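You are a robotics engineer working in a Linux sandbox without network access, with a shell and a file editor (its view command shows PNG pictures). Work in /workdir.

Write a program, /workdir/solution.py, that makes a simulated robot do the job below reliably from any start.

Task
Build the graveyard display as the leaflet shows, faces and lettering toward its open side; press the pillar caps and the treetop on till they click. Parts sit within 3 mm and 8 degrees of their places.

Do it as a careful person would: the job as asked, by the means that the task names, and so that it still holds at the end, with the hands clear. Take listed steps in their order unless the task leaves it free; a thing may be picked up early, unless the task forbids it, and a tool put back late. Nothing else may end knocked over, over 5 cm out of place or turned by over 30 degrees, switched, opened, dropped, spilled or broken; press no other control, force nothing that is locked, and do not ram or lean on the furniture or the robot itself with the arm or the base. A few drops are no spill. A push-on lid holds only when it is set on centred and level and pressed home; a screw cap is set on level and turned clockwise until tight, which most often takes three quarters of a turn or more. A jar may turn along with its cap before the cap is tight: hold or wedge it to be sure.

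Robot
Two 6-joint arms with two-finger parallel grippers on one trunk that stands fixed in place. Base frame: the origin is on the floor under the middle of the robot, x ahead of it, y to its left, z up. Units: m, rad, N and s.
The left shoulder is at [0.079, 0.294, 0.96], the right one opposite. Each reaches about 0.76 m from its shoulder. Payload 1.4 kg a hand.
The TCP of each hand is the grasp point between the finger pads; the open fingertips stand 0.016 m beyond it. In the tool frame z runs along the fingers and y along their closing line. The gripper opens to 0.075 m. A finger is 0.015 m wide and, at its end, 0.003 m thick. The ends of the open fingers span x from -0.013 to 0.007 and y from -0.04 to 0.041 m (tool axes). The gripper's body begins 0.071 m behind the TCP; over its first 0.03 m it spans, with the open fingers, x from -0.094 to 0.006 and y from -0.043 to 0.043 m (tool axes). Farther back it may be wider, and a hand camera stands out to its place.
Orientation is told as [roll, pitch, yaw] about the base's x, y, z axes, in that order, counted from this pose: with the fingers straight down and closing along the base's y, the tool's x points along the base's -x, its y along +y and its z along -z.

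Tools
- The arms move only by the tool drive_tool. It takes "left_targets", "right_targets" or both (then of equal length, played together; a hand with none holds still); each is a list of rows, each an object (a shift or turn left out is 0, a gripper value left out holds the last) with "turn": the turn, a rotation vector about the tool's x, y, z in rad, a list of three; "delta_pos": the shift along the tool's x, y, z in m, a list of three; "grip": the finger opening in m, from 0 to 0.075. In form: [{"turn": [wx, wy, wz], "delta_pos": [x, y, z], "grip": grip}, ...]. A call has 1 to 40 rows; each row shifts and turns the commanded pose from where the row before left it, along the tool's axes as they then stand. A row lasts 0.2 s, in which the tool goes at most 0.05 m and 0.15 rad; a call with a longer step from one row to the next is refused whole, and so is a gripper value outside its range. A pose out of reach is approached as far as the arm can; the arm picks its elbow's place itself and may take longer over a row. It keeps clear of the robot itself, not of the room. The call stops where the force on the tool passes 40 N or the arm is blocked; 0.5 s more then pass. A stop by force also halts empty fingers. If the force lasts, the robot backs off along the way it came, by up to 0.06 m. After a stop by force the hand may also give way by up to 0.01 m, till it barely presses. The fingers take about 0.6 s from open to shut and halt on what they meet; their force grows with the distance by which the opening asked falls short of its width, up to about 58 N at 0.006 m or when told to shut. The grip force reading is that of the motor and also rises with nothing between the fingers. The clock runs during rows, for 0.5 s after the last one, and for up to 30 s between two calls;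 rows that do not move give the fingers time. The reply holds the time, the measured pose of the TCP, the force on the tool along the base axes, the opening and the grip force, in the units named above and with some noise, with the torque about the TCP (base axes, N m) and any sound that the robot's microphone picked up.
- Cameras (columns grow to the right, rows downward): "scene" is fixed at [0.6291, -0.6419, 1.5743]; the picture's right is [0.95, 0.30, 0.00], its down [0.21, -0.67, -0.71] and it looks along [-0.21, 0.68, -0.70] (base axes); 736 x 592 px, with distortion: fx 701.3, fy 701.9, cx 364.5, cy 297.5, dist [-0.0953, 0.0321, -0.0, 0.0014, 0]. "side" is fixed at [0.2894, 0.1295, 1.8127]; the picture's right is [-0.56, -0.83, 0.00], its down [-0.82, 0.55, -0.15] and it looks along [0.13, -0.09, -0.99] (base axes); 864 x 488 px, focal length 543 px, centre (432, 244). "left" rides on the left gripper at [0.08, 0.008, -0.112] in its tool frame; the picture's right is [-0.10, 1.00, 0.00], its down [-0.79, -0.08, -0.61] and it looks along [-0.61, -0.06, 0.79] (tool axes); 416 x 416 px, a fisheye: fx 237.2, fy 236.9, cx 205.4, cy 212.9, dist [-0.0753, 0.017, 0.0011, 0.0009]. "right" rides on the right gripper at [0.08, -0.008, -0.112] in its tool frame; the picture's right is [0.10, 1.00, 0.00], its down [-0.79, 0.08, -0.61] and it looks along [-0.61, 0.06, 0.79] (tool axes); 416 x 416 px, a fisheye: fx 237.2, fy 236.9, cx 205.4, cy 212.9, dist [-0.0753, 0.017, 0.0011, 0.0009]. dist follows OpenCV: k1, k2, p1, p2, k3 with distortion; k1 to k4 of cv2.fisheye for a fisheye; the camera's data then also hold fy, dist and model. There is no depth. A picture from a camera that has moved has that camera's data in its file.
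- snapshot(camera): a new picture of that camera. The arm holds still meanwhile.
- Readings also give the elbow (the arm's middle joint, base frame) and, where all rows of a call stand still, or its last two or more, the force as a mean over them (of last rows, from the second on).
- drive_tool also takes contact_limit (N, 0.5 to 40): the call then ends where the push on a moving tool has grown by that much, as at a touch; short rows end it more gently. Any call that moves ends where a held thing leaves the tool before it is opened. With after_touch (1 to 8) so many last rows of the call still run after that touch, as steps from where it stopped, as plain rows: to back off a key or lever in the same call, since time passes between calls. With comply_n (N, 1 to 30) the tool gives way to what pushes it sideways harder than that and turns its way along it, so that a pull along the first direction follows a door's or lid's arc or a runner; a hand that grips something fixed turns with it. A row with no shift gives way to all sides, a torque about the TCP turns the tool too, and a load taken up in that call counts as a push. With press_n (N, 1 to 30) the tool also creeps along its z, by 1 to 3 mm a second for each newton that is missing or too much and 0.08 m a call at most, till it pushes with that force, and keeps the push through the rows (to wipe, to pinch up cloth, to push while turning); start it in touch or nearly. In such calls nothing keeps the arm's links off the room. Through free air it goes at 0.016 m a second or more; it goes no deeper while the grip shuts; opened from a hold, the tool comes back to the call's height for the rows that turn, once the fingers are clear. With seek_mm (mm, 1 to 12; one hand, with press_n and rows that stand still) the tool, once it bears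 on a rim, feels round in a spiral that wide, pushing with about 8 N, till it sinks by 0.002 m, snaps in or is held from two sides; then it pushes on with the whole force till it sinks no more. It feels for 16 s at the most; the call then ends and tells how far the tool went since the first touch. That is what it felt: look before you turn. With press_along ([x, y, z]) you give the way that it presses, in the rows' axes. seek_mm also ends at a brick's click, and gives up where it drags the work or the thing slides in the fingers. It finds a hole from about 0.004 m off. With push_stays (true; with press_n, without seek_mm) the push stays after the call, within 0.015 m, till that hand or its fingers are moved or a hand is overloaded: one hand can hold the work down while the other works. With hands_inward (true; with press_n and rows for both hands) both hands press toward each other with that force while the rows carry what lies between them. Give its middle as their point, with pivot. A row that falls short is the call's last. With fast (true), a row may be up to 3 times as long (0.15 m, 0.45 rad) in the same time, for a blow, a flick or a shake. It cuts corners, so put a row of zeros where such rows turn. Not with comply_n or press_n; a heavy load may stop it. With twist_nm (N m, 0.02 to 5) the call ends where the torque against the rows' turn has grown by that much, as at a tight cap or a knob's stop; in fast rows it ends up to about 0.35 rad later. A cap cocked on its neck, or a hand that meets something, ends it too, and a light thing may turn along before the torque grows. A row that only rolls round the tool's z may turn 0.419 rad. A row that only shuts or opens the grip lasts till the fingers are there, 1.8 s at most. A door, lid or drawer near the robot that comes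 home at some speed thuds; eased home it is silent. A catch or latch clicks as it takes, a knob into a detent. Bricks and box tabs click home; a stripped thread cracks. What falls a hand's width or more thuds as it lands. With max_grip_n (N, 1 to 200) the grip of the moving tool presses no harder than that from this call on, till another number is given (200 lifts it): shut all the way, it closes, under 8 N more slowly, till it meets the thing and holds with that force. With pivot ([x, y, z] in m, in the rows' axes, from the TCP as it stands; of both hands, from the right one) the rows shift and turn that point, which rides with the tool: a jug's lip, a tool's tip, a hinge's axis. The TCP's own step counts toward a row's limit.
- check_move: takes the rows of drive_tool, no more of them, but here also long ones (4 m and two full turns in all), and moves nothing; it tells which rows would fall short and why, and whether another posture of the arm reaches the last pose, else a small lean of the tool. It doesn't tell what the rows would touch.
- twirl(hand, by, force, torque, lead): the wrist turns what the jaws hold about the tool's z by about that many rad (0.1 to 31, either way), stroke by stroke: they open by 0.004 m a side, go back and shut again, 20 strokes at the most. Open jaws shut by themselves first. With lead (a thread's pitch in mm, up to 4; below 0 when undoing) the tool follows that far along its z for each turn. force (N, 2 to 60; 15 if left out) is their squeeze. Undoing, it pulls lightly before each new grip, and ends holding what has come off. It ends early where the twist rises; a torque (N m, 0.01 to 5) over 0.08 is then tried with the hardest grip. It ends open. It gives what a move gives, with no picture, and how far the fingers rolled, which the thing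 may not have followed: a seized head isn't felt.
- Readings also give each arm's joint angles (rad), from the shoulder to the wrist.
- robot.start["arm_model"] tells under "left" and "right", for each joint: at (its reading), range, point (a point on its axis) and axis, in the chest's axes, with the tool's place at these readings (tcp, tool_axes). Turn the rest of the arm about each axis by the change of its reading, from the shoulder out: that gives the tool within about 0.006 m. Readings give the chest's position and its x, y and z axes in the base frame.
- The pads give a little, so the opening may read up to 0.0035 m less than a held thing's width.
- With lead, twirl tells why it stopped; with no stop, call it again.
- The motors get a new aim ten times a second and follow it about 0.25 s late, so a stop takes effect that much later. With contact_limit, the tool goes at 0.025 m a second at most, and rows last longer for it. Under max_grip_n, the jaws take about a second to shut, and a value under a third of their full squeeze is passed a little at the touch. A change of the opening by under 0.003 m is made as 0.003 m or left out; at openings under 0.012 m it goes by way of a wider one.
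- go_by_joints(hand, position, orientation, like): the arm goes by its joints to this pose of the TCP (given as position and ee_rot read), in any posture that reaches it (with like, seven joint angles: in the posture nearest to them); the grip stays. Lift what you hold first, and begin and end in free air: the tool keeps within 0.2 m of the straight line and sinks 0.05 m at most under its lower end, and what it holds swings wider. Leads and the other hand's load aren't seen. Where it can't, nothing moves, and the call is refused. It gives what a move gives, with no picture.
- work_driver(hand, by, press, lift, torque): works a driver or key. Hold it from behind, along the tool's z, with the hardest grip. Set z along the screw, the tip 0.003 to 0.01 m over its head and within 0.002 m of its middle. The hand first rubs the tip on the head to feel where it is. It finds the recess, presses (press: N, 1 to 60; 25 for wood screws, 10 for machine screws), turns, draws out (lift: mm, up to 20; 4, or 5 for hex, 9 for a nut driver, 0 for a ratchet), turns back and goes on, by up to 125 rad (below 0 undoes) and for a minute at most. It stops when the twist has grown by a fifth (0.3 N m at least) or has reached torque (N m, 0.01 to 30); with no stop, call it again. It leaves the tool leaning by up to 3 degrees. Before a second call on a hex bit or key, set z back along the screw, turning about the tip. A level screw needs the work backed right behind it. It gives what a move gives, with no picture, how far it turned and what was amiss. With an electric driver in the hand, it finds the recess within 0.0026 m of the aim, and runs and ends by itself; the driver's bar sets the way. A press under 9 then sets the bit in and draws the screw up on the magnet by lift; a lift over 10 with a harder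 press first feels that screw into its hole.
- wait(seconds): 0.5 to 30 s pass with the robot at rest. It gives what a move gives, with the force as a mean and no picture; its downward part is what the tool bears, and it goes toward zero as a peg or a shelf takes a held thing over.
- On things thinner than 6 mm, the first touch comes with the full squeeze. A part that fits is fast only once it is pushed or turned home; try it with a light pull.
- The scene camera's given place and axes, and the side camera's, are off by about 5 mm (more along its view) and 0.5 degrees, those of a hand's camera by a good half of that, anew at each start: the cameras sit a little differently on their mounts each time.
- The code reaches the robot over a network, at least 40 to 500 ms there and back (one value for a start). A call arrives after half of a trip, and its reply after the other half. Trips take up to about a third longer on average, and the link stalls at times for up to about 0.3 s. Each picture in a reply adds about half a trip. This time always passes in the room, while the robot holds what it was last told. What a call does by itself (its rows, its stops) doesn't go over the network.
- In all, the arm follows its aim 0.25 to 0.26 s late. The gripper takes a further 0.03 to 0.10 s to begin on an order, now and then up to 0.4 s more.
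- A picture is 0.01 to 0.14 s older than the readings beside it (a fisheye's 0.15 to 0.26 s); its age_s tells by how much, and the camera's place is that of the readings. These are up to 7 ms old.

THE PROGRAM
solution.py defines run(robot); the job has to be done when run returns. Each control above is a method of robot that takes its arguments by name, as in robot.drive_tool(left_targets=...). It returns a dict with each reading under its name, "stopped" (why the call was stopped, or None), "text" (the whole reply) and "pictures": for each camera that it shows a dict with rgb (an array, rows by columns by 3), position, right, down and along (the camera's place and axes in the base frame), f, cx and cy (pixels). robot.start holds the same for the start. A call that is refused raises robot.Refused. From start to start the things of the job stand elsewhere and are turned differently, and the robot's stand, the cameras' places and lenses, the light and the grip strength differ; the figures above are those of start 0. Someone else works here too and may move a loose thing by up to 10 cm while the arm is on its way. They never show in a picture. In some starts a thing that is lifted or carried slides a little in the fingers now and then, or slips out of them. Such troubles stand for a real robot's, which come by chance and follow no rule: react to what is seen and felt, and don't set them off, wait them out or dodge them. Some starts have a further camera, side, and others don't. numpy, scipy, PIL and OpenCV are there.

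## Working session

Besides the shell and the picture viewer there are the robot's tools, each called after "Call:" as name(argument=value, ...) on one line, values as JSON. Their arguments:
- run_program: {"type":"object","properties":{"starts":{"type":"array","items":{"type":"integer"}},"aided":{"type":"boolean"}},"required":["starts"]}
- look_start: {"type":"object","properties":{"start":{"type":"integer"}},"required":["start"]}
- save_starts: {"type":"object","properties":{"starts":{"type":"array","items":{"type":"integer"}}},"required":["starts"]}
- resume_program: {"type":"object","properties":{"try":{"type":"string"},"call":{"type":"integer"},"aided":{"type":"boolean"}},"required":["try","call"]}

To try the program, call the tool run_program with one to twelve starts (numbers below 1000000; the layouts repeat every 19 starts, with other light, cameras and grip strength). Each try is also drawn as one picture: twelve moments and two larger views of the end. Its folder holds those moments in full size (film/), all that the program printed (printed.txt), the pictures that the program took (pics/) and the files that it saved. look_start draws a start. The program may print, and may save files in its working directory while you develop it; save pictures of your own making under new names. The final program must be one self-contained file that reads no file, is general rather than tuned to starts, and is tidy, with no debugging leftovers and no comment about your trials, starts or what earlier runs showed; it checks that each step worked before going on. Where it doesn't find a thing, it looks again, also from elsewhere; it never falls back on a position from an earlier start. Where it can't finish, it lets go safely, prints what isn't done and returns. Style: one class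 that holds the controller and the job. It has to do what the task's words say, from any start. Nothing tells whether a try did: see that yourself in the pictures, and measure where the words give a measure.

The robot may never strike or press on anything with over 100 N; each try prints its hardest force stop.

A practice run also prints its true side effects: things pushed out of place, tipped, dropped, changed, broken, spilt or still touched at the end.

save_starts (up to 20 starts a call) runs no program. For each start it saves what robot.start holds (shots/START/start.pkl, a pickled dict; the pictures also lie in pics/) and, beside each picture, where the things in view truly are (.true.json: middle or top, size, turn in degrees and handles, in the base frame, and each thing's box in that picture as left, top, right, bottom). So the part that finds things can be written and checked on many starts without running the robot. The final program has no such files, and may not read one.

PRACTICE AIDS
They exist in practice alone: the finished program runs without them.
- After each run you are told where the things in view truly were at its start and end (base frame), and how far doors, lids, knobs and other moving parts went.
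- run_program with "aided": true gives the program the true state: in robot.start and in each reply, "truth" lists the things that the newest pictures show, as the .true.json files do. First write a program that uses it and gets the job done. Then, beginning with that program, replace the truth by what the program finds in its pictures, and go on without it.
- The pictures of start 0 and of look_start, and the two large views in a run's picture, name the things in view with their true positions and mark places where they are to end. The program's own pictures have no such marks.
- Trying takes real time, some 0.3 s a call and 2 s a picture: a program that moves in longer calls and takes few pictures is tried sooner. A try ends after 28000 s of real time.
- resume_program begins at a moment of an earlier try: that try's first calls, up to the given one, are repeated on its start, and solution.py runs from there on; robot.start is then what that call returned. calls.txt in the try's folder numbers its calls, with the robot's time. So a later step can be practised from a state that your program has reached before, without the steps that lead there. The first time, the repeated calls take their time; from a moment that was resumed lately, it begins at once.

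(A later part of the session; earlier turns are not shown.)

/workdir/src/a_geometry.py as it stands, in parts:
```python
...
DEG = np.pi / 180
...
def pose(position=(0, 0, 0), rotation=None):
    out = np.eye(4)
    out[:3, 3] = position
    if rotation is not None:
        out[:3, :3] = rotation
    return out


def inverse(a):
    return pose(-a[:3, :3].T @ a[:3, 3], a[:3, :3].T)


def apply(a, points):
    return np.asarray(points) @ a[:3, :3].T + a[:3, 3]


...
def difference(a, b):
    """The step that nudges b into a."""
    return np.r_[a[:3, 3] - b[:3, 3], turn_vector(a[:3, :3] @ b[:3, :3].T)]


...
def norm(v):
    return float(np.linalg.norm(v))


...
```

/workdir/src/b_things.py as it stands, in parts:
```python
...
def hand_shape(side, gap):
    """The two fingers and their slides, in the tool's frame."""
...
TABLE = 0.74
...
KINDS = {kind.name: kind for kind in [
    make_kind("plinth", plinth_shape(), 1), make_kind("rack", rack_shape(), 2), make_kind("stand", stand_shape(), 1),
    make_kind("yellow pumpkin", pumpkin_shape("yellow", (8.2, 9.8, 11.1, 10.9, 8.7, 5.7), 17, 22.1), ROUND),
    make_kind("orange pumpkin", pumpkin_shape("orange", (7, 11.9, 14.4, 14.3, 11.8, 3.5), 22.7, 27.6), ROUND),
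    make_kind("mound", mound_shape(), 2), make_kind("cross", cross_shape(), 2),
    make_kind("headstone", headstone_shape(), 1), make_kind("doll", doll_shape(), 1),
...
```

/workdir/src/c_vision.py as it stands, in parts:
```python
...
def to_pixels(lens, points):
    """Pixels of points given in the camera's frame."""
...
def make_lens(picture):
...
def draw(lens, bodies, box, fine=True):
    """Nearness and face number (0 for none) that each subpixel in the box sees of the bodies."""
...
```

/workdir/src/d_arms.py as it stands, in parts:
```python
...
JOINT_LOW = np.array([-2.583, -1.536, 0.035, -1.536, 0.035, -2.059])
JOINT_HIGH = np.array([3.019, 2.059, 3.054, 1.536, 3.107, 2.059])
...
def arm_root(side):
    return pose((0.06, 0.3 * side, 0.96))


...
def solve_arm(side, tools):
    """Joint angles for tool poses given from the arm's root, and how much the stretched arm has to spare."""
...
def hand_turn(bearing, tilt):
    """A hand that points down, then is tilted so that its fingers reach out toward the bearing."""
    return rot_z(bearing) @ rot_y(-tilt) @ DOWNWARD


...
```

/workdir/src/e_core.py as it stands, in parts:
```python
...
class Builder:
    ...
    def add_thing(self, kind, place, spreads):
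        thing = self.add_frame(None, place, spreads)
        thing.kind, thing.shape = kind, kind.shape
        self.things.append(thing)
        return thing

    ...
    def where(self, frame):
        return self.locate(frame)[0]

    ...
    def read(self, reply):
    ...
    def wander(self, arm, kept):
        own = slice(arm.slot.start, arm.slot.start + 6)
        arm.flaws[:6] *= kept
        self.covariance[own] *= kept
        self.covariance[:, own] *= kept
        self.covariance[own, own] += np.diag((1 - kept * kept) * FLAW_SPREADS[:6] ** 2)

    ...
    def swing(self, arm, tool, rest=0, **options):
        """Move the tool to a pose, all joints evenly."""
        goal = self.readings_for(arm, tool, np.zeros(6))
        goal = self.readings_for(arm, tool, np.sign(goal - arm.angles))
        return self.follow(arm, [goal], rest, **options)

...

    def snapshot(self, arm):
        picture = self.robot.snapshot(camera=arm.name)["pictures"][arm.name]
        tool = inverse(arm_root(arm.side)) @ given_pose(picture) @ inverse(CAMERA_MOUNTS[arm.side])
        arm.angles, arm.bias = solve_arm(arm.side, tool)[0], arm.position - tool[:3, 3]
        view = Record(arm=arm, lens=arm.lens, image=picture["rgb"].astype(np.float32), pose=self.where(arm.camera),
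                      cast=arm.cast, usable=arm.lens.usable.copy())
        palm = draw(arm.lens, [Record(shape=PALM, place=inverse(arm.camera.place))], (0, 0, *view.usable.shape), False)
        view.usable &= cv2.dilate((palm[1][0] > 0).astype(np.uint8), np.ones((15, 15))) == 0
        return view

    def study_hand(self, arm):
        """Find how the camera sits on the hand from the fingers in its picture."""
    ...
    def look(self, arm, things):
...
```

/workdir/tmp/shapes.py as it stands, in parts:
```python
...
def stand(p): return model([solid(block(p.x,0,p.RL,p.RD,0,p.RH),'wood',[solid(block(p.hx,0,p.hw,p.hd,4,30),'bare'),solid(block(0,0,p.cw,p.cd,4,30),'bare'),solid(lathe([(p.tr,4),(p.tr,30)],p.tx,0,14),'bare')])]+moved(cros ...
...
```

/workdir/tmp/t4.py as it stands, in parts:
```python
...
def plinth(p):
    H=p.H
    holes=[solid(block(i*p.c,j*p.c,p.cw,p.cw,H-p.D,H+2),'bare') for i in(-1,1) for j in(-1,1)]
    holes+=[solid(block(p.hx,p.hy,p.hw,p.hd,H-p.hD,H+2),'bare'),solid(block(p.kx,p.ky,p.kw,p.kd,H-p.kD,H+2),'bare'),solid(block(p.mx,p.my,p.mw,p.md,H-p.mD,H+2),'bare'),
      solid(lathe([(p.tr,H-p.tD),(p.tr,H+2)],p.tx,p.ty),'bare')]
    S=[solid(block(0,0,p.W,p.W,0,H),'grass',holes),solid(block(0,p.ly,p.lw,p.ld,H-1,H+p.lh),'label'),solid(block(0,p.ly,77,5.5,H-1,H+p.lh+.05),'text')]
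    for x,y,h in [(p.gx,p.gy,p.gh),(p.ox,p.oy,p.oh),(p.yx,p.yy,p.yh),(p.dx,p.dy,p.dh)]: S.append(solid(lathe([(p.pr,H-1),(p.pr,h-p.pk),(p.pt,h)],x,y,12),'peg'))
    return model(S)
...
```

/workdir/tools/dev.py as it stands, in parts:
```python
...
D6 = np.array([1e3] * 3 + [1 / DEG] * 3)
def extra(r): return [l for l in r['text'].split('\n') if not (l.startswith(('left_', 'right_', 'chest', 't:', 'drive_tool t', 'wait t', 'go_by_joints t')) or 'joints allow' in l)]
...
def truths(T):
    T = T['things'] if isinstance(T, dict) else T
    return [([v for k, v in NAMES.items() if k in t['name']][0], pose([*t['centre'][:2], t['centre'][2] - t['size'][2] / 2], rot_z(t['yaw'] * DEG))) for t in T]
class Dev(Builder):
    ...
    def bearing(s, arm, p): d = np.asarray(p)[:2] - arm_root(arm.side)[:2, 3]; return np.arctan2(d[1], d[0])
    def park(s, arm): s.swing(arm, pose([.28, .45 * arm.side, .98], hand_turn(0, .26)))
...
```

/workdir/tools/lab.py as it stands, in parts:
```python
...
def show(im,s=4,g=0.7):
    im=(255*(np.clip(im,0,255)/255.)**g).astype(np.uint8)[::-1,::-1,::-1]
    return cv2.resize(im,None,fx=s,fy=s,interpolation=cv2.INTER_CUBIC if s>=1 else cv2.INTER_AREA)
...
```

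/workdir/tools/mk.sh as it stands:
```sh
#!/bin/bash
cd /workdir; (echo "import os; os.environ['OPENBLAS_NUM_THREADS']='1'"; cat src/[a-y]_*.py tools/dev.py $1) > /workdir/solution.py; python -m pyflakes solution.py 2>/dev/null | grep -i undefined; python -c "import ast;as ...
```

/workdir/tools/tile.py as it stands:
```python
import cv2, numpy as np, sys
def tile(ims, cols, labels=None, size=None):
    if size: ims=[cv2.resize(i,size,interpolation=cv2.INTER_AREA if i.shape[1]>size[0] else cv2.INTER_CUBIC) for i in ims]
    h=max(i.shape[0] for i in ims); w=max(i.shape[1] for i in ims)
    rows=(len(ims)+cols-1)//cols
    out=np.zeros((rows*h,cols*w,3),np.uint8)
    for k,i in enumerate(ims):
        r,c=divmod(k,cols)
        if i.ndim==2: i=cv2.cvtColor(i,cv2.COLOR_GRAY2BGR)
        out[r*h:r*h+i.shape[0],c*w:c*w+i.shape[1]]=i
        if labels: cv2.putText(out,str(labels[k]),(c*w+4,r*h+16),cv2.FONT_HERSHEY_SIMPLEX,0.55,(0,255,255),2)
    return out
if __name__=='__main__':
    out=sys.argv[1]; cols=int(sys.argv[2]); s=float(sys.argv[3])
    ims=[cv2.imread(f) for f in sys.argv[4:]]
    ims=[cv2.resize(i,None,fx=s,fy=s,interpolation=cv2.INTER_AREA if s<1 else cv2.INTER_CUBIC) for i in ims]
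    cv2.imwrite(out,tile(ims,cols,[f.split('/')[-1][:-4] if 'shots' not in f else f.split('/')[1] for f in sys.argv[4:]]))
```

```bash
cd /workdir
cat > tmp/e6.py <<'E'
def run(robot):
    s=Dev(robot); out=[]
    T=[T for k,T in truths(s.robot.truth) if k=='plinth'][0]; c=T[:3,3]
    def shot(arm,tag):
        p=s.robot.snapshot(camera=arm.name)['pictures'][arm.name]; out.append(Record(tag=tag,cam=arm.name,picture=p,way=arm.way.copy(),gap=arm.gap))
    def polar(arm,b,r,z,yaw,tilt):
        b=b*arm.side*DEG; T=pose([.06+r*np.cos(b),.3*arm.side+r*np.sin(b),z],hand_turn(b+yaw*arm.side*DEG,tilt*DEG))
        q,spare=solve_arm(arm.side,inverse(arm.root.place)@T); m=min((q-JOINT_LOW).min(),(JOINT_HIGH-q).min())
        if spare<.012 or m<.06: print('skip',arm.name,b/DEG,r,z,yaw,tilt,spare,m); return False
        r=s.swing(arm,T,3)
        if extra(r): print(extra(r))
        return True
    for arm in s.arms: s.park(arm)
    for arm in s.arms:
        polar(arm,-10,.33,1.03,0,85); shot(arm,'hand')
        for a in ((10,.28,.98,-10,20),(-40,.32,.98,15,25)):
            if polar(arm,*a): shot(arm,'high')
        b=s.bearing(arm,c)*arm.side/DEG; d=norm(c[:2]-arm_root(arm.side)[:2,3]); far=np.clip(c[0]-.08,.3,.5)
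        for a in ((b,np.clip(d-.06,.3,.52),.91,25,25),(b-12,np.clip(d-.2,.27,.45),.885,-20,5),(-15,far-.12,.885,-15,5),(15,max(.26,far-.15),.885,-30,5),(12,far-.04,.91,-35,25),(-12,far-.02,.91,10,25),(-8,far-.02,.89,-60,20)):
            a=(a[0],max(a[1],.26),*a[2:])
            if polar(arm,*a): shot(arm,'low')
        s.park(arm)
    pickle.dump((out,robot.start['truth']),open('survey.pkl','wb'))
E
tools/mk.sh tmp/e6.py
```

```text
(no output)
```

Call:
run_program(starts=[0,1,2,5,7,9,13,15], aided=true)

```text
start 0: the program ran to its end; ended at 66 s after 44 calls; force stops 0; side effects: none; picture: runs/016_start0/film.png
truly, at the start (base frame, m): display plinth middle [0.567, 0.063, 0.753], turned -90.0 degrees; stone pillar middle [0.355, 0.227, 0.772], turned 8.0 degrees; stone pillar middle [0.445, 0.305, 0.772], turned 159.0 degrees; stone pillar middle [0.509, 0.186, 0.772], turned 110.0 degrees; stone pillar middle [0.401, 0.273, 0.772], turned 6.0 degrees; fence panel middle [0.635, 0.255, 0.766], turned -90.0 degrees; fence panel middle [0.597, 0.255, 0.766], turned -90.0 degrees; fence panel middle [0.559, 0.255, 0.766], turned -90.0 degrees; headstone middle [0.524, -0.148, 0.767], turned -7.0 degrees; stone cross middle [0.6, -0.141, 0.773], turned -90.0 degrees; tree trunk middle [0.6, -0.195, 0.78], turned -90.0 degrees; moss mound middle [0.517, -0.09, 0.753], turned -38.0 degrees; orange model pumpkin middle [0.456, -0.201, 0.755], turned -29.0 degrees; yellow model pumpkin middle [0.404, 0.213, 0.752], turned -120.0 degrees; model ghost middle [0.388, -0.084, 0.76], turned -57.0 degrees; tiny doll middle [0.715, -0.146, 0.762], turned -45.0 degrees
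truly, at the end (base frame, m): display plinth middle [0.567, 0.063, 0.753], turned -90.0 degrees; stone pillar middle [0.355, 0.227, 0.772], turned 8.0 degrees; stone pillar middle [0.445, 0.305, 0.772], turned 159.0 degrees; stone pillar middle [0.509, 0.186, 0.772], turned 110.0 degrees; stone pillar middle [0.401, 0.273, 0.772], turned 6.0 degrees; fence panel middle [0.635, 0.255, 0.766], turned -90.0 degrees; fence panel middle [0.597, 0.255, 0.766], turned -90.0 degrees; fence panel middle [0.559, 0.255, 0.766], turned -90.0 degrees; headstone middle [0.524, -0.148, 0.767], turned -7.0 degrees; stone cross middle [0.6, -0.141, 0.773], turned -90.0 degrees; tree trunk middle [0.6, -0.195, 0.78], turned -90.0 degrees; moss mound middle [0.517, -0.09, 0.753], turned -38.0 degrees; orange model pumpkin middle [0.456, -0.201, 0.755], turned -29.0 degrees; yellow model pumpkin middle [0.404, 0.213, 0.752], turned -120.0 degrees; model ghost middle [0.388, -0.084, 0.76], turned -57.0 degrees; tiny doll middle [0.715, -0.146, 0.762], turned -45.0 degrees

start 1: the program ran to its end; ended at 65 s after 44 calls; force stops 0; side effects: none; picture: runs/016_start1/film.png
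truly, at the start (base frame, m): display plinth middle [0.456, 0.021, 0.753], turned -91.0 degrees; stone pillar middle [0.563, 0.245, 0.772], turned 86.0 degrees; stone pillar middle [0.279, 0.262, 0.772], turned -115.0 degrees; stone pillar middle [0.284, 0.193, 0.772], turned 37.0 degrees; stone pillar middle [0.339, 0.22, 0.772], turned 169.0 degrees; fence panel middle [0.535, 0.205, 0.766], turned -90.0 degrees; fence panel middle [0.497, 0.205, 0.766], turned -90.0 degrees; fence panel middle [0.459, 0.205, 0.766], turned -90.0 degrees; headstone middle [0.567, -0.131, 0.767], turned 146.0 degrees; stone cross middle [0.5, -0.191, 0.773], turned -90.0 degrees; tree trunk middle [0.5, -0.245, 0.78], turned -90.0 degrees; moss mound middle [0.275, -0.075, 0.753], turned -167.0 degrees; orange model pumpkin middle [0.354, -0.195, 0.755], turned -104.0 degrees; yellow model pumpkin middle [0.636, -0.271, 0.752], turned 127.0 degrees; model ghost middle [0.391, -0.1, 0.76], turned 51.0 degrees; tiny doll middle [0.3, -0.212, 0.762], turned 9.0 degrees
truly, at the end (base frame, m): display plinth middle [0.456, 0.021, 0.753], turned -91.0 degrees; stone pillar middle [0.563, 0.245, 0.772], turned 86.0 degrees; stone pillar middle [0.279, 0.262, 0.772], turned -115.0 degrees; stone pillar middle [0.284, 0.193, 0.772], turned 37.0 degrees; stone pillar middle [0.339, 0.22, 0.772], turned 169.0 degrees; fence panel middle [0.535, 0.205, 0.766], turned -90.0 degrees; fence panel middle [0.497, 0.205, 0.766], turned -90.0 degrees; fence panel middle [0.459, 0.205, 0.766], turned -90.0 degrees; headstone middle [0.567, -0.131, 0.767], turned 146.0 degrees; stone cross middle [0.5, -0.191, 0.773], turned -90.0 degrees; tree trunk middle [0.5, -0.245, 0.78], turned -90.0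 degrees; moss mound middle [0.275, -0.075, 0.753], turned -167.0 degrees; orange model pumpkin middle [0.354, -0.195, 0.755], turned -104.0 degrees; yellow model pumpkin middle [0.636, -0.271, 0.752], turned 127.0 degrees; model ghost middle [0.391, -0.1, 0.76], turned 51.0 degrees; tiny doll middle [0.3, -0.212, 0.762], turned 9.0 degrees

start 2: the program ran to its end; ended at 62 s after 44 calls; force stops 0; side effects: none; picture: runs/016_start2/film.png
truly, at the start (base frame, m): display plinth middle [0.498, 0.115, 0.753], turned -92.0 degrees; stone pillar middle [0.278, 0.394, 0.772], turned 77.0 degrees; stone pillar middle [0.293, 0.256, 0.772], turned 135.0 degrees; stone pillar middle [0.368, 0.201, 0.772], turned -70.0 degrees; stone pillar middle [0.356, 0.293, 0.772], turned 171.0 degrees; fence panel middle [0.535, 0.305, 0.766], turned -90.0 degrees; fence panel middle [0.497, 0.305, 0.766], turned -90.0 degrees; fence panel middle [0.459, 0.305, 0.766], turned -90.0 degrees; headstone middle [0.546, -0.015, 0.745], turned -30.0 degrees; stone cross middle [0.5, -0.091, 0.773], turned -90.0 degrees; tree trunk middle [0.5, -0.145, 0.78], turned -90.0 degrees; moss mound middle [0.307, 0.011, 0.753], turned -82.0 degrees; orange model pumpkin middle [0.304, 0.173, 0.755], turned -43.0 degrees; yellow model pumpkin middle [0.308, 0.062, 0.752], turned -43.0 degrees; model ghost middle [0.361, 0.032, 0.76], turned 139.0 degrees; tiny doll middle [0.287, -0.097, 0.762], turned 135.0 degrees
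truly, at the end (base frame, m): display plinth middle [0.498, 0.115, 0.753], turned -92.0 degrees; stone pillar middle [0.278, 0.394, 0.772], turned 77.0 degrees; stone pillar middle [0.293, 0.256, 0.772], turned 135.0 degrees; stone pillar middle [0.368, 0.201, 0.772], turned -70.0 degrees; stone pillar middle [0.356, 0.293, 0.772], turned 171.0 degrees; fence panel middle [0.535, 0.305, 0.766], turned -90.0 degrees; fence panel middle [0.497, 0.305, 0.766], turned -90.0 degrees; fence panel middle [0.459, 0.305, 0.766], turned -90.0 degrees; headstone middle [0.546, -0.015, 0.745], turned -30.0 degrees; stone cross middle [0.5, -0.091, 0.773], turned -90.0 degrees; tree trunk middle [0.5, -0.145, 0.78], turned -90.0 degrees; moss mound middle [0.307, 0.011, 0.753], turned -82.0 degrees; orange model pumpkin middle [0.304, 0.173, 0.755], turned -43.0 degrees; yellow model pumpkin middle [0.308, 0.062, 0.752], turned -43.0 degrees; model ghost middle [0.361, 0.032, 0.76], turned 139.0 degrees; tiny doll middle [0.287, -0.097, 0.762], turned 135.0 degrees

start 5: the program ran to its end; ended at 71 s after 44 calls; force stops 0; side effects: none; picture: runs/016_start5/film.png
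truly, at the start (base frame, m): display plinth middle [0.589, 0.019, 0.753], turned -84.0 degrees; stone pillar middle [0.446, 0.264, 0.772], turned 17.0 degrees; stone pillar middle [0.463, 0.009, 0.772], turned -19.0 degrees; stone pillar middle [0.461, 0.156, 0.772], turned 29.0 degrees; stone pillar middle [0.429, 0.196, 0.772], turned -172.0 degrees; fence panel middle [0.635, 0.205, 0.766], turned -90.0 degrees; fence panel middle [0.597, 0.205, 0.766], turned -90.0 degrees; fence panel middle [0.559, 0.205, 0.766], turned -90.0 degrees; headstone middle [0.712, -0.264, 0.767], turned -148.0 degrees; stone cross middle [0.6, -0.191, 0.773], turned -90.0 degrees; tree trunk middle [0.6, -0.245, 0.78], turned -90.0 degrees; moss mound middle [0.458, -0.101, 0.753], turned 85.0 degrees; orange model pumpkin middle [0.39, -0.07, 0.755], turned 146.0 degrees; yellow model pumpkin middle [0.485, -0.268, 0.752], turned -168.0 degrees; model ghost middle [0.658, -0.222, 0.76], turned -119.0 degrees; tiny doll middle [0.655, -0.303, 0.762], turned -24.0 degrees
truly, at the end (base frame, m): display plinth middle [0.589, 0.019, 0.753], turned -84.0 degrees; stone pillar middle [0.446, 0.264, 0.772], turned 17.0 degrees; stone pillar middle [0.463, 0.009, 0.772], turned -19.0 degrees; stone pillar middle [0.461, 0.156, 0.772], turned 29.0 degrees; stone pillar middle [0.429, 0.196, 0.772], turned -172.0 degrees; fence panel middle [0.635, 0.205, 0.766], turned -90.0 degrees; fence panel middle [0.597, 0.205, 0.766], turned -90.0 degrees; fence panel middle [0.559, 0.205, 0.766], turned -90.0 degrees; headstone middle [0.712, -0.264, 0.767], turned -148.0 degrees; stone cross middle [0.6, -0.191, 0.773], turned -90.0 degrees; tree trunk middle [0.6, -0.245, 0.78], turned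 -90.0 degrees; moss mound middle [0.458, -0.101, 0.753], turned 85.0 degrees; orange model pumpkin middle [0.39, -0.07, 0.755], turned 146.0 degrees; yellow model pumpkin middle [0.485, -0.268, 0.752], turned -168.0 degrees; model ghost middle [0.658, -0.222, 0.76], turned -119.0 degrees; tiny doll middle [0.655, -0.303, 0.762], turned -24.0 degrees

start 7: the program ran to its end; ended at 80 s after 44 calls; force stops 0; side effects: none; picture: runs/016_start7/film.png
truly, at the start (base frame, m): display plinth middle [0.609, 0.001, 0.753], turned -40.0 degrees; stone pillar middle [0.35, 0.056, 0.772], turned 129.0 degrees; stone pillar middle [0.537, 0.31, 0.772], turned -75.0 degrees; stone pillar middle [0.496, -0.08, 0.772], turned -39.0 degrees; stone pillar middle [0.377, 0.105, 0.772], turned 14.0 degrees; fence panel middle [0.516, 0.17, 0.766], turned -45.0 degrees; fence panel middle [0.489, 0.143, 0.766], turned -45.0 degrees; fence panel middle [0.462, 0.116, 0.766], turned -45.0 degrees; headstone middle [0.564, 0.166, 0.767], turned 111.0 degrees; stone cross middle [0.771, -0.135, 0.773], turned -45.0 degrees; tree trunk middle [0.81, -0.173, 0.78], turned -45.0 degrees; moss mound middle [0.427, -0.088, 0.753], turned -79.0 degrees; orange model pumpkin middle [0.559, -0.238, 0.755], turned 52.0 degrees; yellow model pumpkin middle [0.621, -0.224, 0.752], turned 99.0 degrees; model ghost middle [0.448, 0.022, 0.76], turned 160.0 degrees; tiny doll middle [0.581, -0.19, 0.762], turned 87.0 degrees
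truly, at the end (base frame, m): display plinth middle [0.609, 0.001, 0.753], turned -40.0 degrees; stone pillar middle [0.35, 0.056, 0.772], turned 129.0 degrees; stone pillar middle [0.537, 0.31, 0.772], turned -75.0 degrees; stone pillar middle [0.496, -0.08, 0.772], turned -39.0 degrees; stone pillar middle [0.377, 0.105, 0.772], turned 14.0 degrees; fence panel middle [0.516, 0.17, 0.766], turned -45.0 degrees; fence panel middle [0.489, 0.143, 0.766], turned -45.0 degrees; fence panel middle [0.462, 0.116, 0.766], turned -45.0 degrees; headstone middle [0.564, 0.166, 0.767], turned 111.0 degrees; stone cross middle [0.771, -0.135, 0.773], turned -45.0 degrees; tree trunk middle [0.81, -0.173, 0.78], turned -45.0 degrees; moss mound middle [0.427, -0.088, 0.753], turned -79.0 degrees; orange model pumpkin middle [0.559, -0.238, 0.755], turned 52.0 degrees; yellow model pumpkin middle [0.621, -0.224, 0.752], turned 99.0 degrees; model ghost middle [0.448, 0.022, 0.76], turned 160.0 degrees; tiny doll middle [0.581, -0.19, 0.762], turned 87.0 degrees
['the left forearm leant on something, up to 26 N', 'stops so far: 1', 'stopped in row 4 (left hand): the arm was blocked; the commanded pose is now the measured one']
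['stops so far: 1']
['stops so far: 1']
['stops so far: 1']
['stops so far: 1']
['stops so far: 1']
['stops so far: 1']
['stops so far: 1']
['stops so far: 1']
['stops so far: 1']
['stops so far: 1']
['stops so far: 1']
['stops so far: 1']

start 9: the program ran to its end; ended at 76 s after 44 calls; force stops 0; side effects: none; picture: runs/016_start9/film.png
truly, at the start (base frame, m): display plinth middle [0.615, 0.004, 0.753], turned -85.0 degrees; stone pillar middle [0.442, 0.208, 0.772], turned 154.0 degrees; stone pillar middle [0.534, 0.183, 0.772], turned 24.0 degrees; stone pillar middle [0.804, 0.235, 0.772], turned 28.0 degrees; stone pillar middle [0.491, 0.225, 0.772], turned -103.0 degrees; fence panel middle [0.685, 0.205, 0.766], turned -90.0 degrees; fence panel middle [0.647, 0.205, 0.766], turned -90.0 degrees; fence panel middle [0.609, 0.205, 0.766], turned -90.0 degrees; headstone middle [0.492, 0.065, 0.767], turned -175.0 degrees; stone cross middle [0.65, -0.191, 0.773], turned -90.0 degrees; tree trunk middle [0.65, -0.245, 0.78], turned -90.0 degrees; moss mound middle [0.531, -0.196, 0.753], turned -41.0 degrees; orange model pumpkin middle [0.438, -0.261, 0.755], turned -95.0 degrees; yellow model pumpkin middle [0.439, -0.032, 0.752], turned -13.0 degrees; model ghost middle [0.493, -0.012, 0.76], turned 170.0 degrees; tiny doll middle [0.569, -0.251, 0.762], turned -30.0 degrees
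truly, at the end (base frame, m): display plinth middle [0.615, 0.004, 0.753], turned -85.0 degrees; stone pillar middle [0.442, 0.208, 0.772], turned 154.0 degrees; stone pillar middle [0.534, 0.183, 0.772], turned 24.0 degrees; stone pillar middle [0.804, 0.235, 0.772], turned 28.0 degrees; stone pillar middle [0.491, 0.225, 0.772], turned -103.0 degrees; fence panel middle [0.685, 0.205, 0.766], turned -90.0 degrees; fence panel middle [0.647, 0.205, 0.766], turned -90.0 degrees; fence panel middle [0.609, 0.205, 0.766], turned -90.0 degrees; headstone middle [0.492, 0.065, 0.767], turned -175.0 degrees; stone cross middle [0.65, -0.191, 0.773], turned -90.0 degrees; tree trunk middle [0.65, -0.245, 0.78], turned -90.0 degrees; moss mound middle [0.531, -0.196, 0.753], turned -41.0 degrees; orange model pumpkin middle [0.438, -0.261, 0.755], turned -95.0 degrees; yellow model pumpkin middle [0.439, -0.032, 0.752], turned -13.0 degrees; model ghost middle [0.493, -0.012, 0.76], turned 170.0 degrees; tiny doll middle [0.569, -0.251, 0.762], turned -30.0 degrees

start 13: the program ran to its end; ended at 65 s after 44 calls; force stops 0; side effects: none; picture: runs/016_start13/film.png
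truly, at the start (base frame, m): display plinth middle [0.376, 0.064, 0.753], turned -86.0 degrees; stone pillar middle [0.293, 0.188, 0.772], turned -106.0 degrees; stone pillar middle [0.313, 0.292, 0.772], turned 161.0 degrees; stone pillar middle [0.544, 0.345, 0.772], turned -51.0 degrees; stone pillar middle [0.59, 0.304, 0.772], turned 29.0 degrees; fence panel middle [0.485, 0.255, 0.766], turned -90.0 degrees; fence panel middle [0.447, 0.255, 0.766], turned -90.0 degrees; fence panel middle [0.409, 0.255, 0.766], turned -90.0 degrees; headstone middle [0.375, -0.125, 0.767], turned 29.0 degrees; stone cross middle [0.45, -0.141, 0.773], turned -90.0 degrees; tree trunk middle [0.45, -0.195, 0.78], turned -90.0 degrees; moss mound middle [0.235, 0.027, 0.753], turned -140.0 degrees; orange model pumpkin middle [0.294, -0.089, 0.755], turned -107.0 degrees; yellow model pumpkin middle [0.509, -0.147, 0.752], turned 106.0 degrees; model ghost middle [0.363, -0.236, 0.76], turned -176.0 degrees; tiny doll middle [0.354, -0.168, 0.762], turned -3.0 degrees
truly, at the end (base frame, m): display plinth middle [0.376, 0.064, 0.753], turned -86.0 degrees; stone pillar middle [0.293, 0.188, 0.772], turned -106.0 degrees; stone pillar middle [0.313, 0.292, 0.772], turned 161.0 degrees; stone pillar middle [0.544, 0.345, 0.772], turned -51.0 degrees; stone pillar middle [0.59, 0.304, 0.772], turned 29.0 degrees; fence panel middle [0.485, 0.255, 0.766], turned -90.0 degrees; fence panel middle [0.447, 0.255, 0.766], turned -90.0 degrees; fence panel middle [0.409, 0.255, 0.766], turned -90.0 degrees; headstone middle [0.375, -0.125, 0.767], turned 29.0 degrees; stone cross middle [0.45, -0.141, 0.773], turned -90.0 degrees; tree trunk middle [0.45, -0.195, 0.78],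 turned -90.0 degrees; moss mound middle [0.235, 0.027, 0.753], turned -140.0 degrees; orange model pumpkin middle [0.294, -0.089, 0.755], turned -107.0 degrees; yellow model pumpkin middle [0.509, -0.147, 0.752], turned 106.0 degrees; model ghost middle [0.363, -0.236, 0.76], turned -176.0 degrees; tiny doll middle [0.354, -0.168, 0.762], turned -3.0 degrees

start 15: the program ran to its end; ended at 76 s after 44 calls; force stops 0; side effects: none; picture: runs/016_start15/film.png
truly, at the start (base frame, m): display plinth middle [0.605, -0.022, 0.753], turned 82.0 degrees; stone pillar middle [0.531, 0.159, 0.772], turned 28.0 degrees; stone pillar middle [0.485, 0.028, 0.772], turned -173.0 degrees; stone pillar middle [0.484, 0.118, 0.772], turned -16.0 degrees; stone pillar middle [0.458, 0.188, 0.772], turned -152.0 degrees; fence panel middle [0.685, 0.155, 0.766], turned -90.0 degrees; fence panel middle [0.647, 0.155, 0.766], turned -90.0 degrees; fence panel middle [0.609, 0.155, 0.766], turned -90.0 degrees; headstone middle [0.443, -0.177, 0.767], turned 121.0 degrees; stone cross middle [0.65, -0.241, 0.773], turned -90.0 degrees; tree trunk middle [0.65, -0.295, 0.78], turned -90.0 degrees; moss mound middle [0.554, -0.244, 0.753], turned 33.0 degrees; orange model pumpkin middle [0.461, -0.039, 0.755], turned -43.0 degrees; yellow model pumpkin middle [0.694, -0.209, 0.752], turned 82.0 degrees; model ghost middle [0.448, -0.104, 0.76], turned -173.0 degrees; tiny doll middle [0.46, -0.274, 0.762], turned -44.0 degrees
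truly, at the end (base frame, m): display plinth middle [0.605, -0.022, 0.753], turned 82.0 degrees; stone pillar middle [0.531, 0.159, 0.772], turned 28.0 degrees; stone pillar middle [0.485, 0.028, 0.772], turned -173.0 degrees; stone pillar middle [0.484, 0.118, 0.772], turned -16.0 degrees; stone pillar middle [0.458, 0.188, 0.772], turned -152.0 degrees; fence panel middle [0.685, 0.155, 0.766], turned -90.0 degrees; fence panel middle [0.647, 0.155, 0.766], turned -90.0 degrees; fence panel middle [0.609, 0.155, 0.766], turned -90.0 degrees; headstone middle [0.443, -0.177, 0.767], turned 121.0 degrees; stone cross middle [0.65, -0.241, 0.773], turned -90.0 degrees; tree trunk middle [0.65, -0.295, 0.78], turned -90.0 degrees; moss mound middle [0.554, -0.244, 0.753], turned 33.0 degrees; orange model pumpkin middle [0.461, -0.039, 0.755], turned -43.0 degrees; yellow model pumpkin middle [0.694, -0.209, 0.752], turned 82.0 degrees; model ghost middle [0.448, -0.104, 0.76], turned -173.0 degrees; tiny doll middle [0.46, -0.274, 0.762], turned -44.0 degrees
```

```bash
cd /workdir; cat >> tools/lab.py <<'E'
def survey(st,run='016'):
    S,T=pickle.load(open(f'/workdir/runs/{run}_start{st}/survey.pkl','rb')); return S,T
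E
python - <<'E'
exec(open('/workdir/tools/lab.py').read())
S,T=survey(7); ims=[show(s.picture['rgb'],.85,.8) for s in S]
cv2.imwrite('tmp/a.png',tile(ims,5,[f'{i} {s.cam}' for i,s in enumerate(S)]))
cv2.imwrite('tmp/b.png',tile([cv2.resize(cv2.imread(f'shots/{s}/pics/000_scene.png'),(480,386)) for s in (7,13,9,12,15,6,3,18)],4))
E
```

```text
(no output)
```

View /workdir/tmp/a.png

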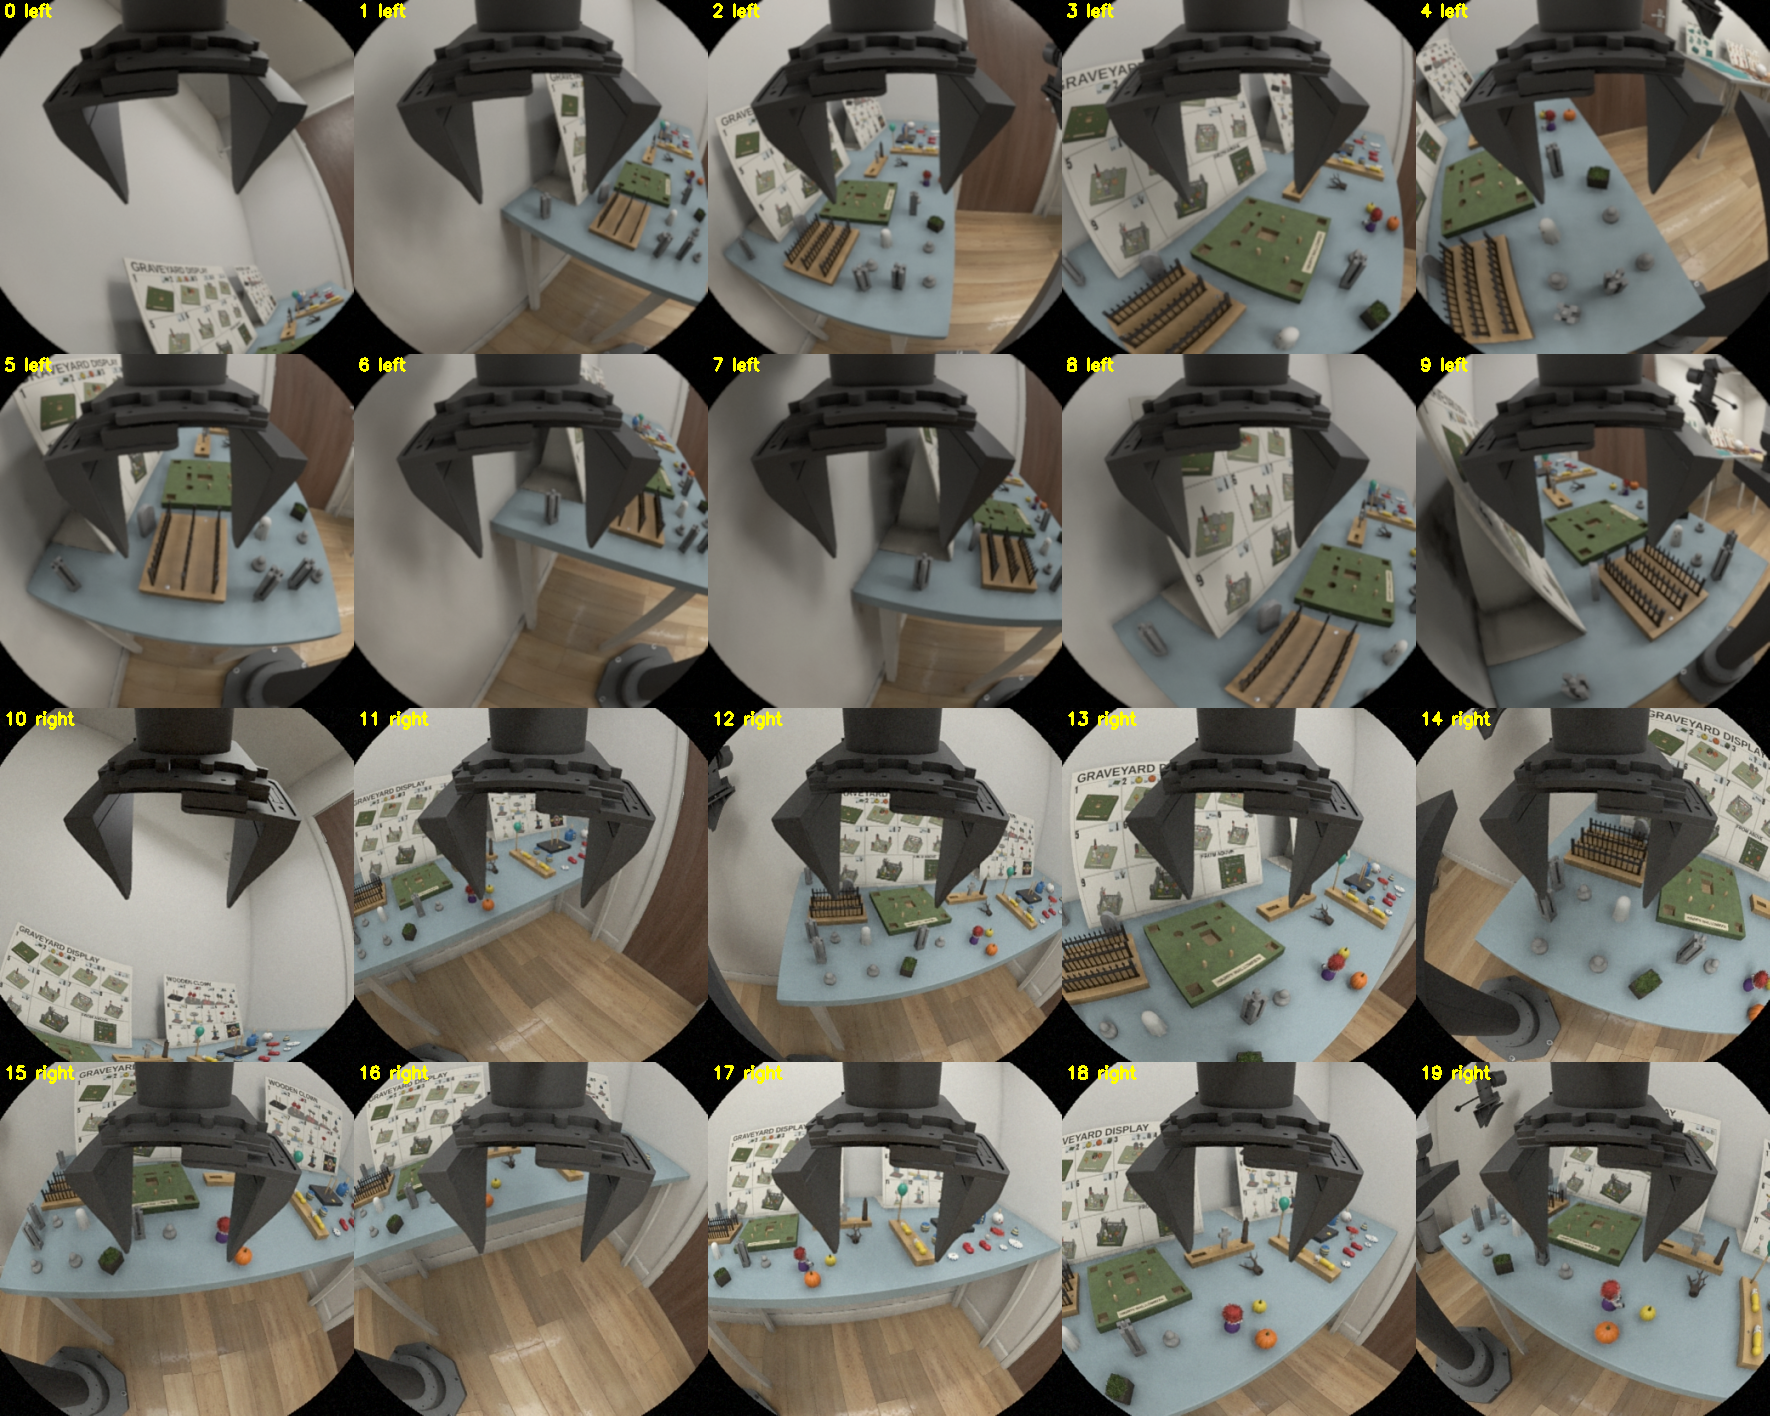

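View /workdir/tmp/b.png

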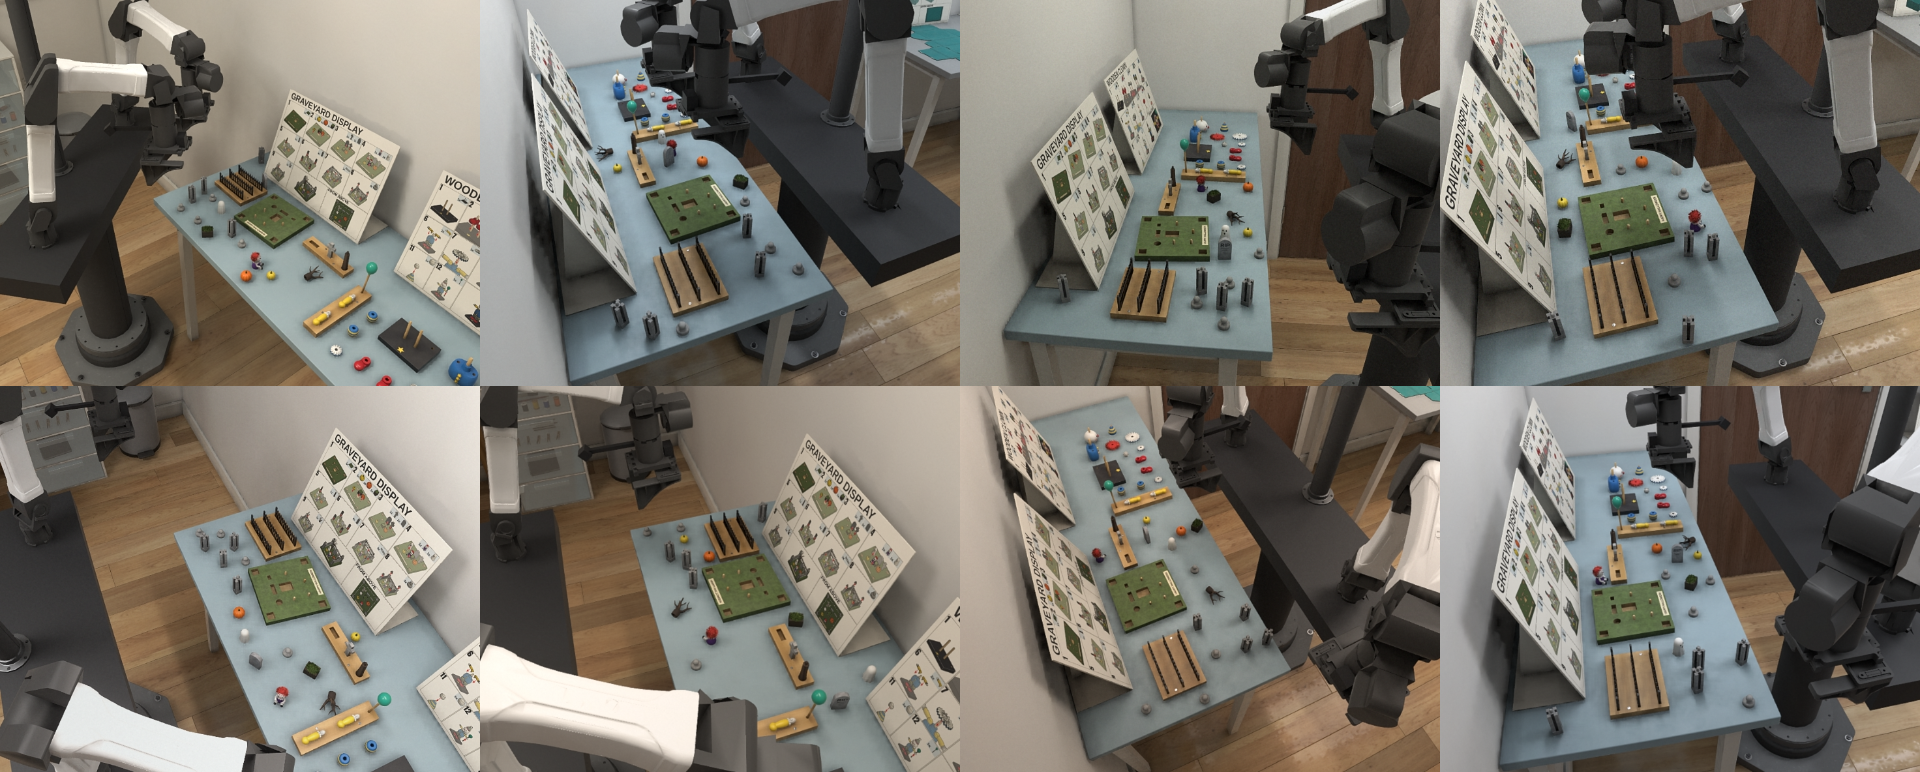

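```bash
cd /workdir
python - <<'E'
s=open('src/e_core.py').read()
s=s.replace('''    def snapshot(self, arm):
        picture = self.robot.snapshot(camera=arm.name)["pictures"][arm.name]
''','''    def snapshot(self, arm):
        picture = self.robot.snapshot(camera=arm.name)["pictures"][arm.name]
''')
open('src/e_core.py','w').write(s)
E
cat > tools/lab2.py <<'E'
import os; os.environ['OPENBLAS_NUM_THREADS']='1'
import sys,pickle,glob; sys.path.insert(0,'/workdir/tools')
from tile import tile
import multiprocessing as mp
exec(compile(''.join(open(f).read() for f in sorted(glob.glob('/workdir/src/[a-y]_*.py'))+['/workdir/tools/dev.py']),'all','exec'))
class Stub:
    Refused=Exception
    def __init__(s,st): s.start=pickle.load(open(f'/workdir/shots/{st}/start.pkl','rb')); s.start['truth']=None
    def snapshot(s,camera): return {'pictures':{camera:s.next}}
def replay(st,run='016'):
    S,T=pickle.load(open(f'/workdir/runs/{run}_start{st}/survey.pkl','rb')); r=Stub(st); r.start['truth']=T; s=Dev(r); s.say=lambda *a:None
    def feed(x):
        arm=s.arms[x.cam=='right']; r.next=x.picture; arm.way=x.way; arm.gap=x.gap; s.wander(arm,.3); return arm
    return s,S,feed
E
cat > tmp/t20.py <<'E'
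exec(open('/workdir/tools/lab2.py').read())
def job(st):
    s,S,feed=replay(st); T=truths(s.robot.truth); P=[p for k,p in T if k=='plinth'][0]; P[2,3]=TABLE
    s.plinth=s.add_thing(KINDS['plinth'],P,[.006,.006,1e-5,1e-4,1e-4,.02]); V=[]; qs=[]
    for x in S:
        if x.tag=='hand': s.study_hand(feed(x))
    for x in S:
        if x.tag!='hand':
            arm=feed(x); v,R=s.look(arm,[s.plinth]); v.angles=arm.angles; v.way=arm.way; V.append(v); qs.append(f'{R[0].misfit:.2f}/{R[0].surprise:.1f}' if R[0] else '-')
    for v in V:
        v.arm.angles,v.arm.way=v.angles,v.way; v.arm.flaws[:6]=0; v.pose=s.where(v.arm.camera)
    F=[p for k,p in T if k=='fence']; Bn=pose([*np.mean(F,0)[:2,3],TABLE],F[0][:3,:3]); Bn=s.plinth.place@inverse(P)@Bn
    print(st,*qs,difference(s.plinth.place,P)*D6)
    pickle.dump(([Record(image=v.image.astype(np.uint8),pose=v.pose,usable=v.usable,cam=v.arm.name,mount=v.arm.camera.place) for v in V],Bn,[(k,s.plinth.place@inverse(P)@p) for k,p in T]),open(f'tmp/sv{st}.pkl','wb'))
with mp.get_context('fork').Pool(2) as pool: pool.map(job,[0,1,2,5,7,9,13,15],1)
E
time python tmp/t20.py
cat > tmp/t21.py <<'E'
exec(open('/workdir/tools/lab2.py').read())
lens=make_lens(Stub(1).start['pictures']['left']); ims=[]
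for st in map(int,sys.argv[1:]):
    V,Bn,T=pickle.load(open(f'tmp/sv{st}.pkl','rb'))
    xs=np.arange(-.2,1.1,.001); ys=np.arange(.32,-.3,-.001); G=np.stack([*np.meshgrid(xs,ys),np.zeros((len(ys),len(xs)))],-1); W=apply(Bn,G)
    acc=np.zeros(G.shape); wt=np.zeros(G.shape[:2])
    for v in V:
        c=apply(inverse(v.pose),W); px=to_pixels(lens,c).astype(np.float32)
        m=draw(lens,[Record(shape=hand_shape(1 if v.cam=='left' else -1,.075),place=inverse(v.mount))],(0,0,416,416),False)[1][0]>0
        u=(v.usable&~(cv2.dilate(m.astype(np.uint8),np.ones((9,9)))>0)).astype(np.float32)
        w=(cv2.remap(u,px[...,0],px[...,1],1)>.99)*((v.pose[2,3]-TABLE)/np.sum(c*c,-1))**10
        acc+=w[...,None]*cv2.remap(v.image,px[...,0],px[...,1],1); wt+=w
    im=np.ascontiguousarray((acc/(wt[...,None]+1e-30)).astype(np.uint8)[...,::-1])
    for x in range(-2,11): cv2.line(im,(x*100+200,0),(x*100+200,620),(0,0,255),1); cv2.putText(im,str(x/10),(x*100+202,12),0,.4,(0,0,255))
    for y in range(-2,4): cv2.line(im,(0,320-y*100),(1300,320-y*100),(0,0,255),1); cv2.putText(im,str(y/10),(2,318-y*100),0,.4,(0,0,255))
    ims.append(im)
cv2.imwrite('tmp/a.png',np.vstack(ims))
E
python tmp/t21.py 1 13
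```

```text
1 0.10/1.6 0.07/2.1 0.06/0.9 0.09/0.9 0.09/1.7 0.12/1.8 0.13/2.8 0.08/0.8 0.11/1.2 0.15/2.2 0.10/3.1 0.10/1.7 0.11/1.5 0.15/2.0 0.29/2.1 0.24/2.5 0.13/2.2 0.19/1.4 [ 5.33 -7.5   0.    0.    0.   -0.92]
5 0.19/1.2 0.19/2.6 0.10/2.0 0.14/1.9 0.14/1.4 0.34/0.7 0.25/1.4 0.14/1.8 0.19/2.3 0.17/2.8 0.17/3.1 0.07/2.2 0.13/1.2 0.10/0.6 0.17/0.7 0.12/1.7 0.09/1.1 0.10/1.7 [-2.26 11.41  0.   -0.    0.    0.43]
7 0.12/1.3 0.09/2.5 0.06/3.1 0.07/1.6 0.10/1.0 0.17/1.7 0.20/2.8 0.09/1.5 0.12/1.1 0.17/2.6 0.15/1.2 0.09/1.3 0.10/1.3 0.16/1.0 0.35/2.0 0.21/1.4 0.12/2.0 0.10/1.4 [ 3.18 -4.87 -0.   -0.   -0.   -0.57]
13 0.16/1.4 0.08/1.2 0.09/1.2 0.11/1.9 0.12/0.9 0.24/0.9 0.25/0.7 0.11/1.8 0.18/1.4 0.12/1.8 0.11/2.9 0.10/1.2 0.12/2.4 0.13/1.5 0.13/1.7 0.13/1.1 0.12/2.1 0.12/1.4 [-0.49  1.62  0.    0.    0.   -0.35]
0 0.18/2.4 0.13/2.1 0.10/1.9 0.14/0.7 0.12/2.6 0.18/1.8 0.28/1.3 0.13/1.6 0.19/2.5 0.10/2.4 0.09/3.3 0.05/3.0 0.07/2.1 0.10/0.9 0.10/1.5 0.10/2.1 0.07/3.2 0.08/1.0 [ 1.4  -3.24  0.    0.    0.   -0.91]
2 0.16/1.4 0.10/0.7 0.09/1.9 0.13/2.3 0.11/1.3 0.33/3.1 0.17/2.4 0.11/1.7 0.12/2.4 0.12/2.8 0.10/2.7 0.07/1.2 0.10/3.0 0.21/1.3 0.13/1.1 0.13/1.6 0.09/1.5 0.11/1.6 [-1.38  5.89  0.    0.   -0.    0.88]
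9 0.18/2.6 0.20/1.5 0.07/2.7 0.13/1.8 0.11/2.4 0.20/3.0 0.13/0.7 0.09/2.2 0.10/1.3 0.13/1.7 0.16/2.1 0.07/1.7 0.09/1.8 0.09/1.0 0.23/3.1 0.13/2.4 0.09/1.8 0.10/1.3 [ 1.17 -2.13  0.   -0.    0.    0.27]
15 0.23/2.1 0.16/1.5 0.07/2.6 0.13/1.9 0.13/1.7 0.38/2.5 0.26/1.9 0.11/1.7 0.15/1.4 0.14/0.8 0.16/2.9 0.08/1.5 0.13/2.6 0.11/1.5 0.18/1.6 0.17/2.3 0.10/1.7 0.12/1.4 [-1.93  8.2   0.    0.    0.    0.41]
real	0m8.412s
user	0m15.140s
sys	0m0.782s
```

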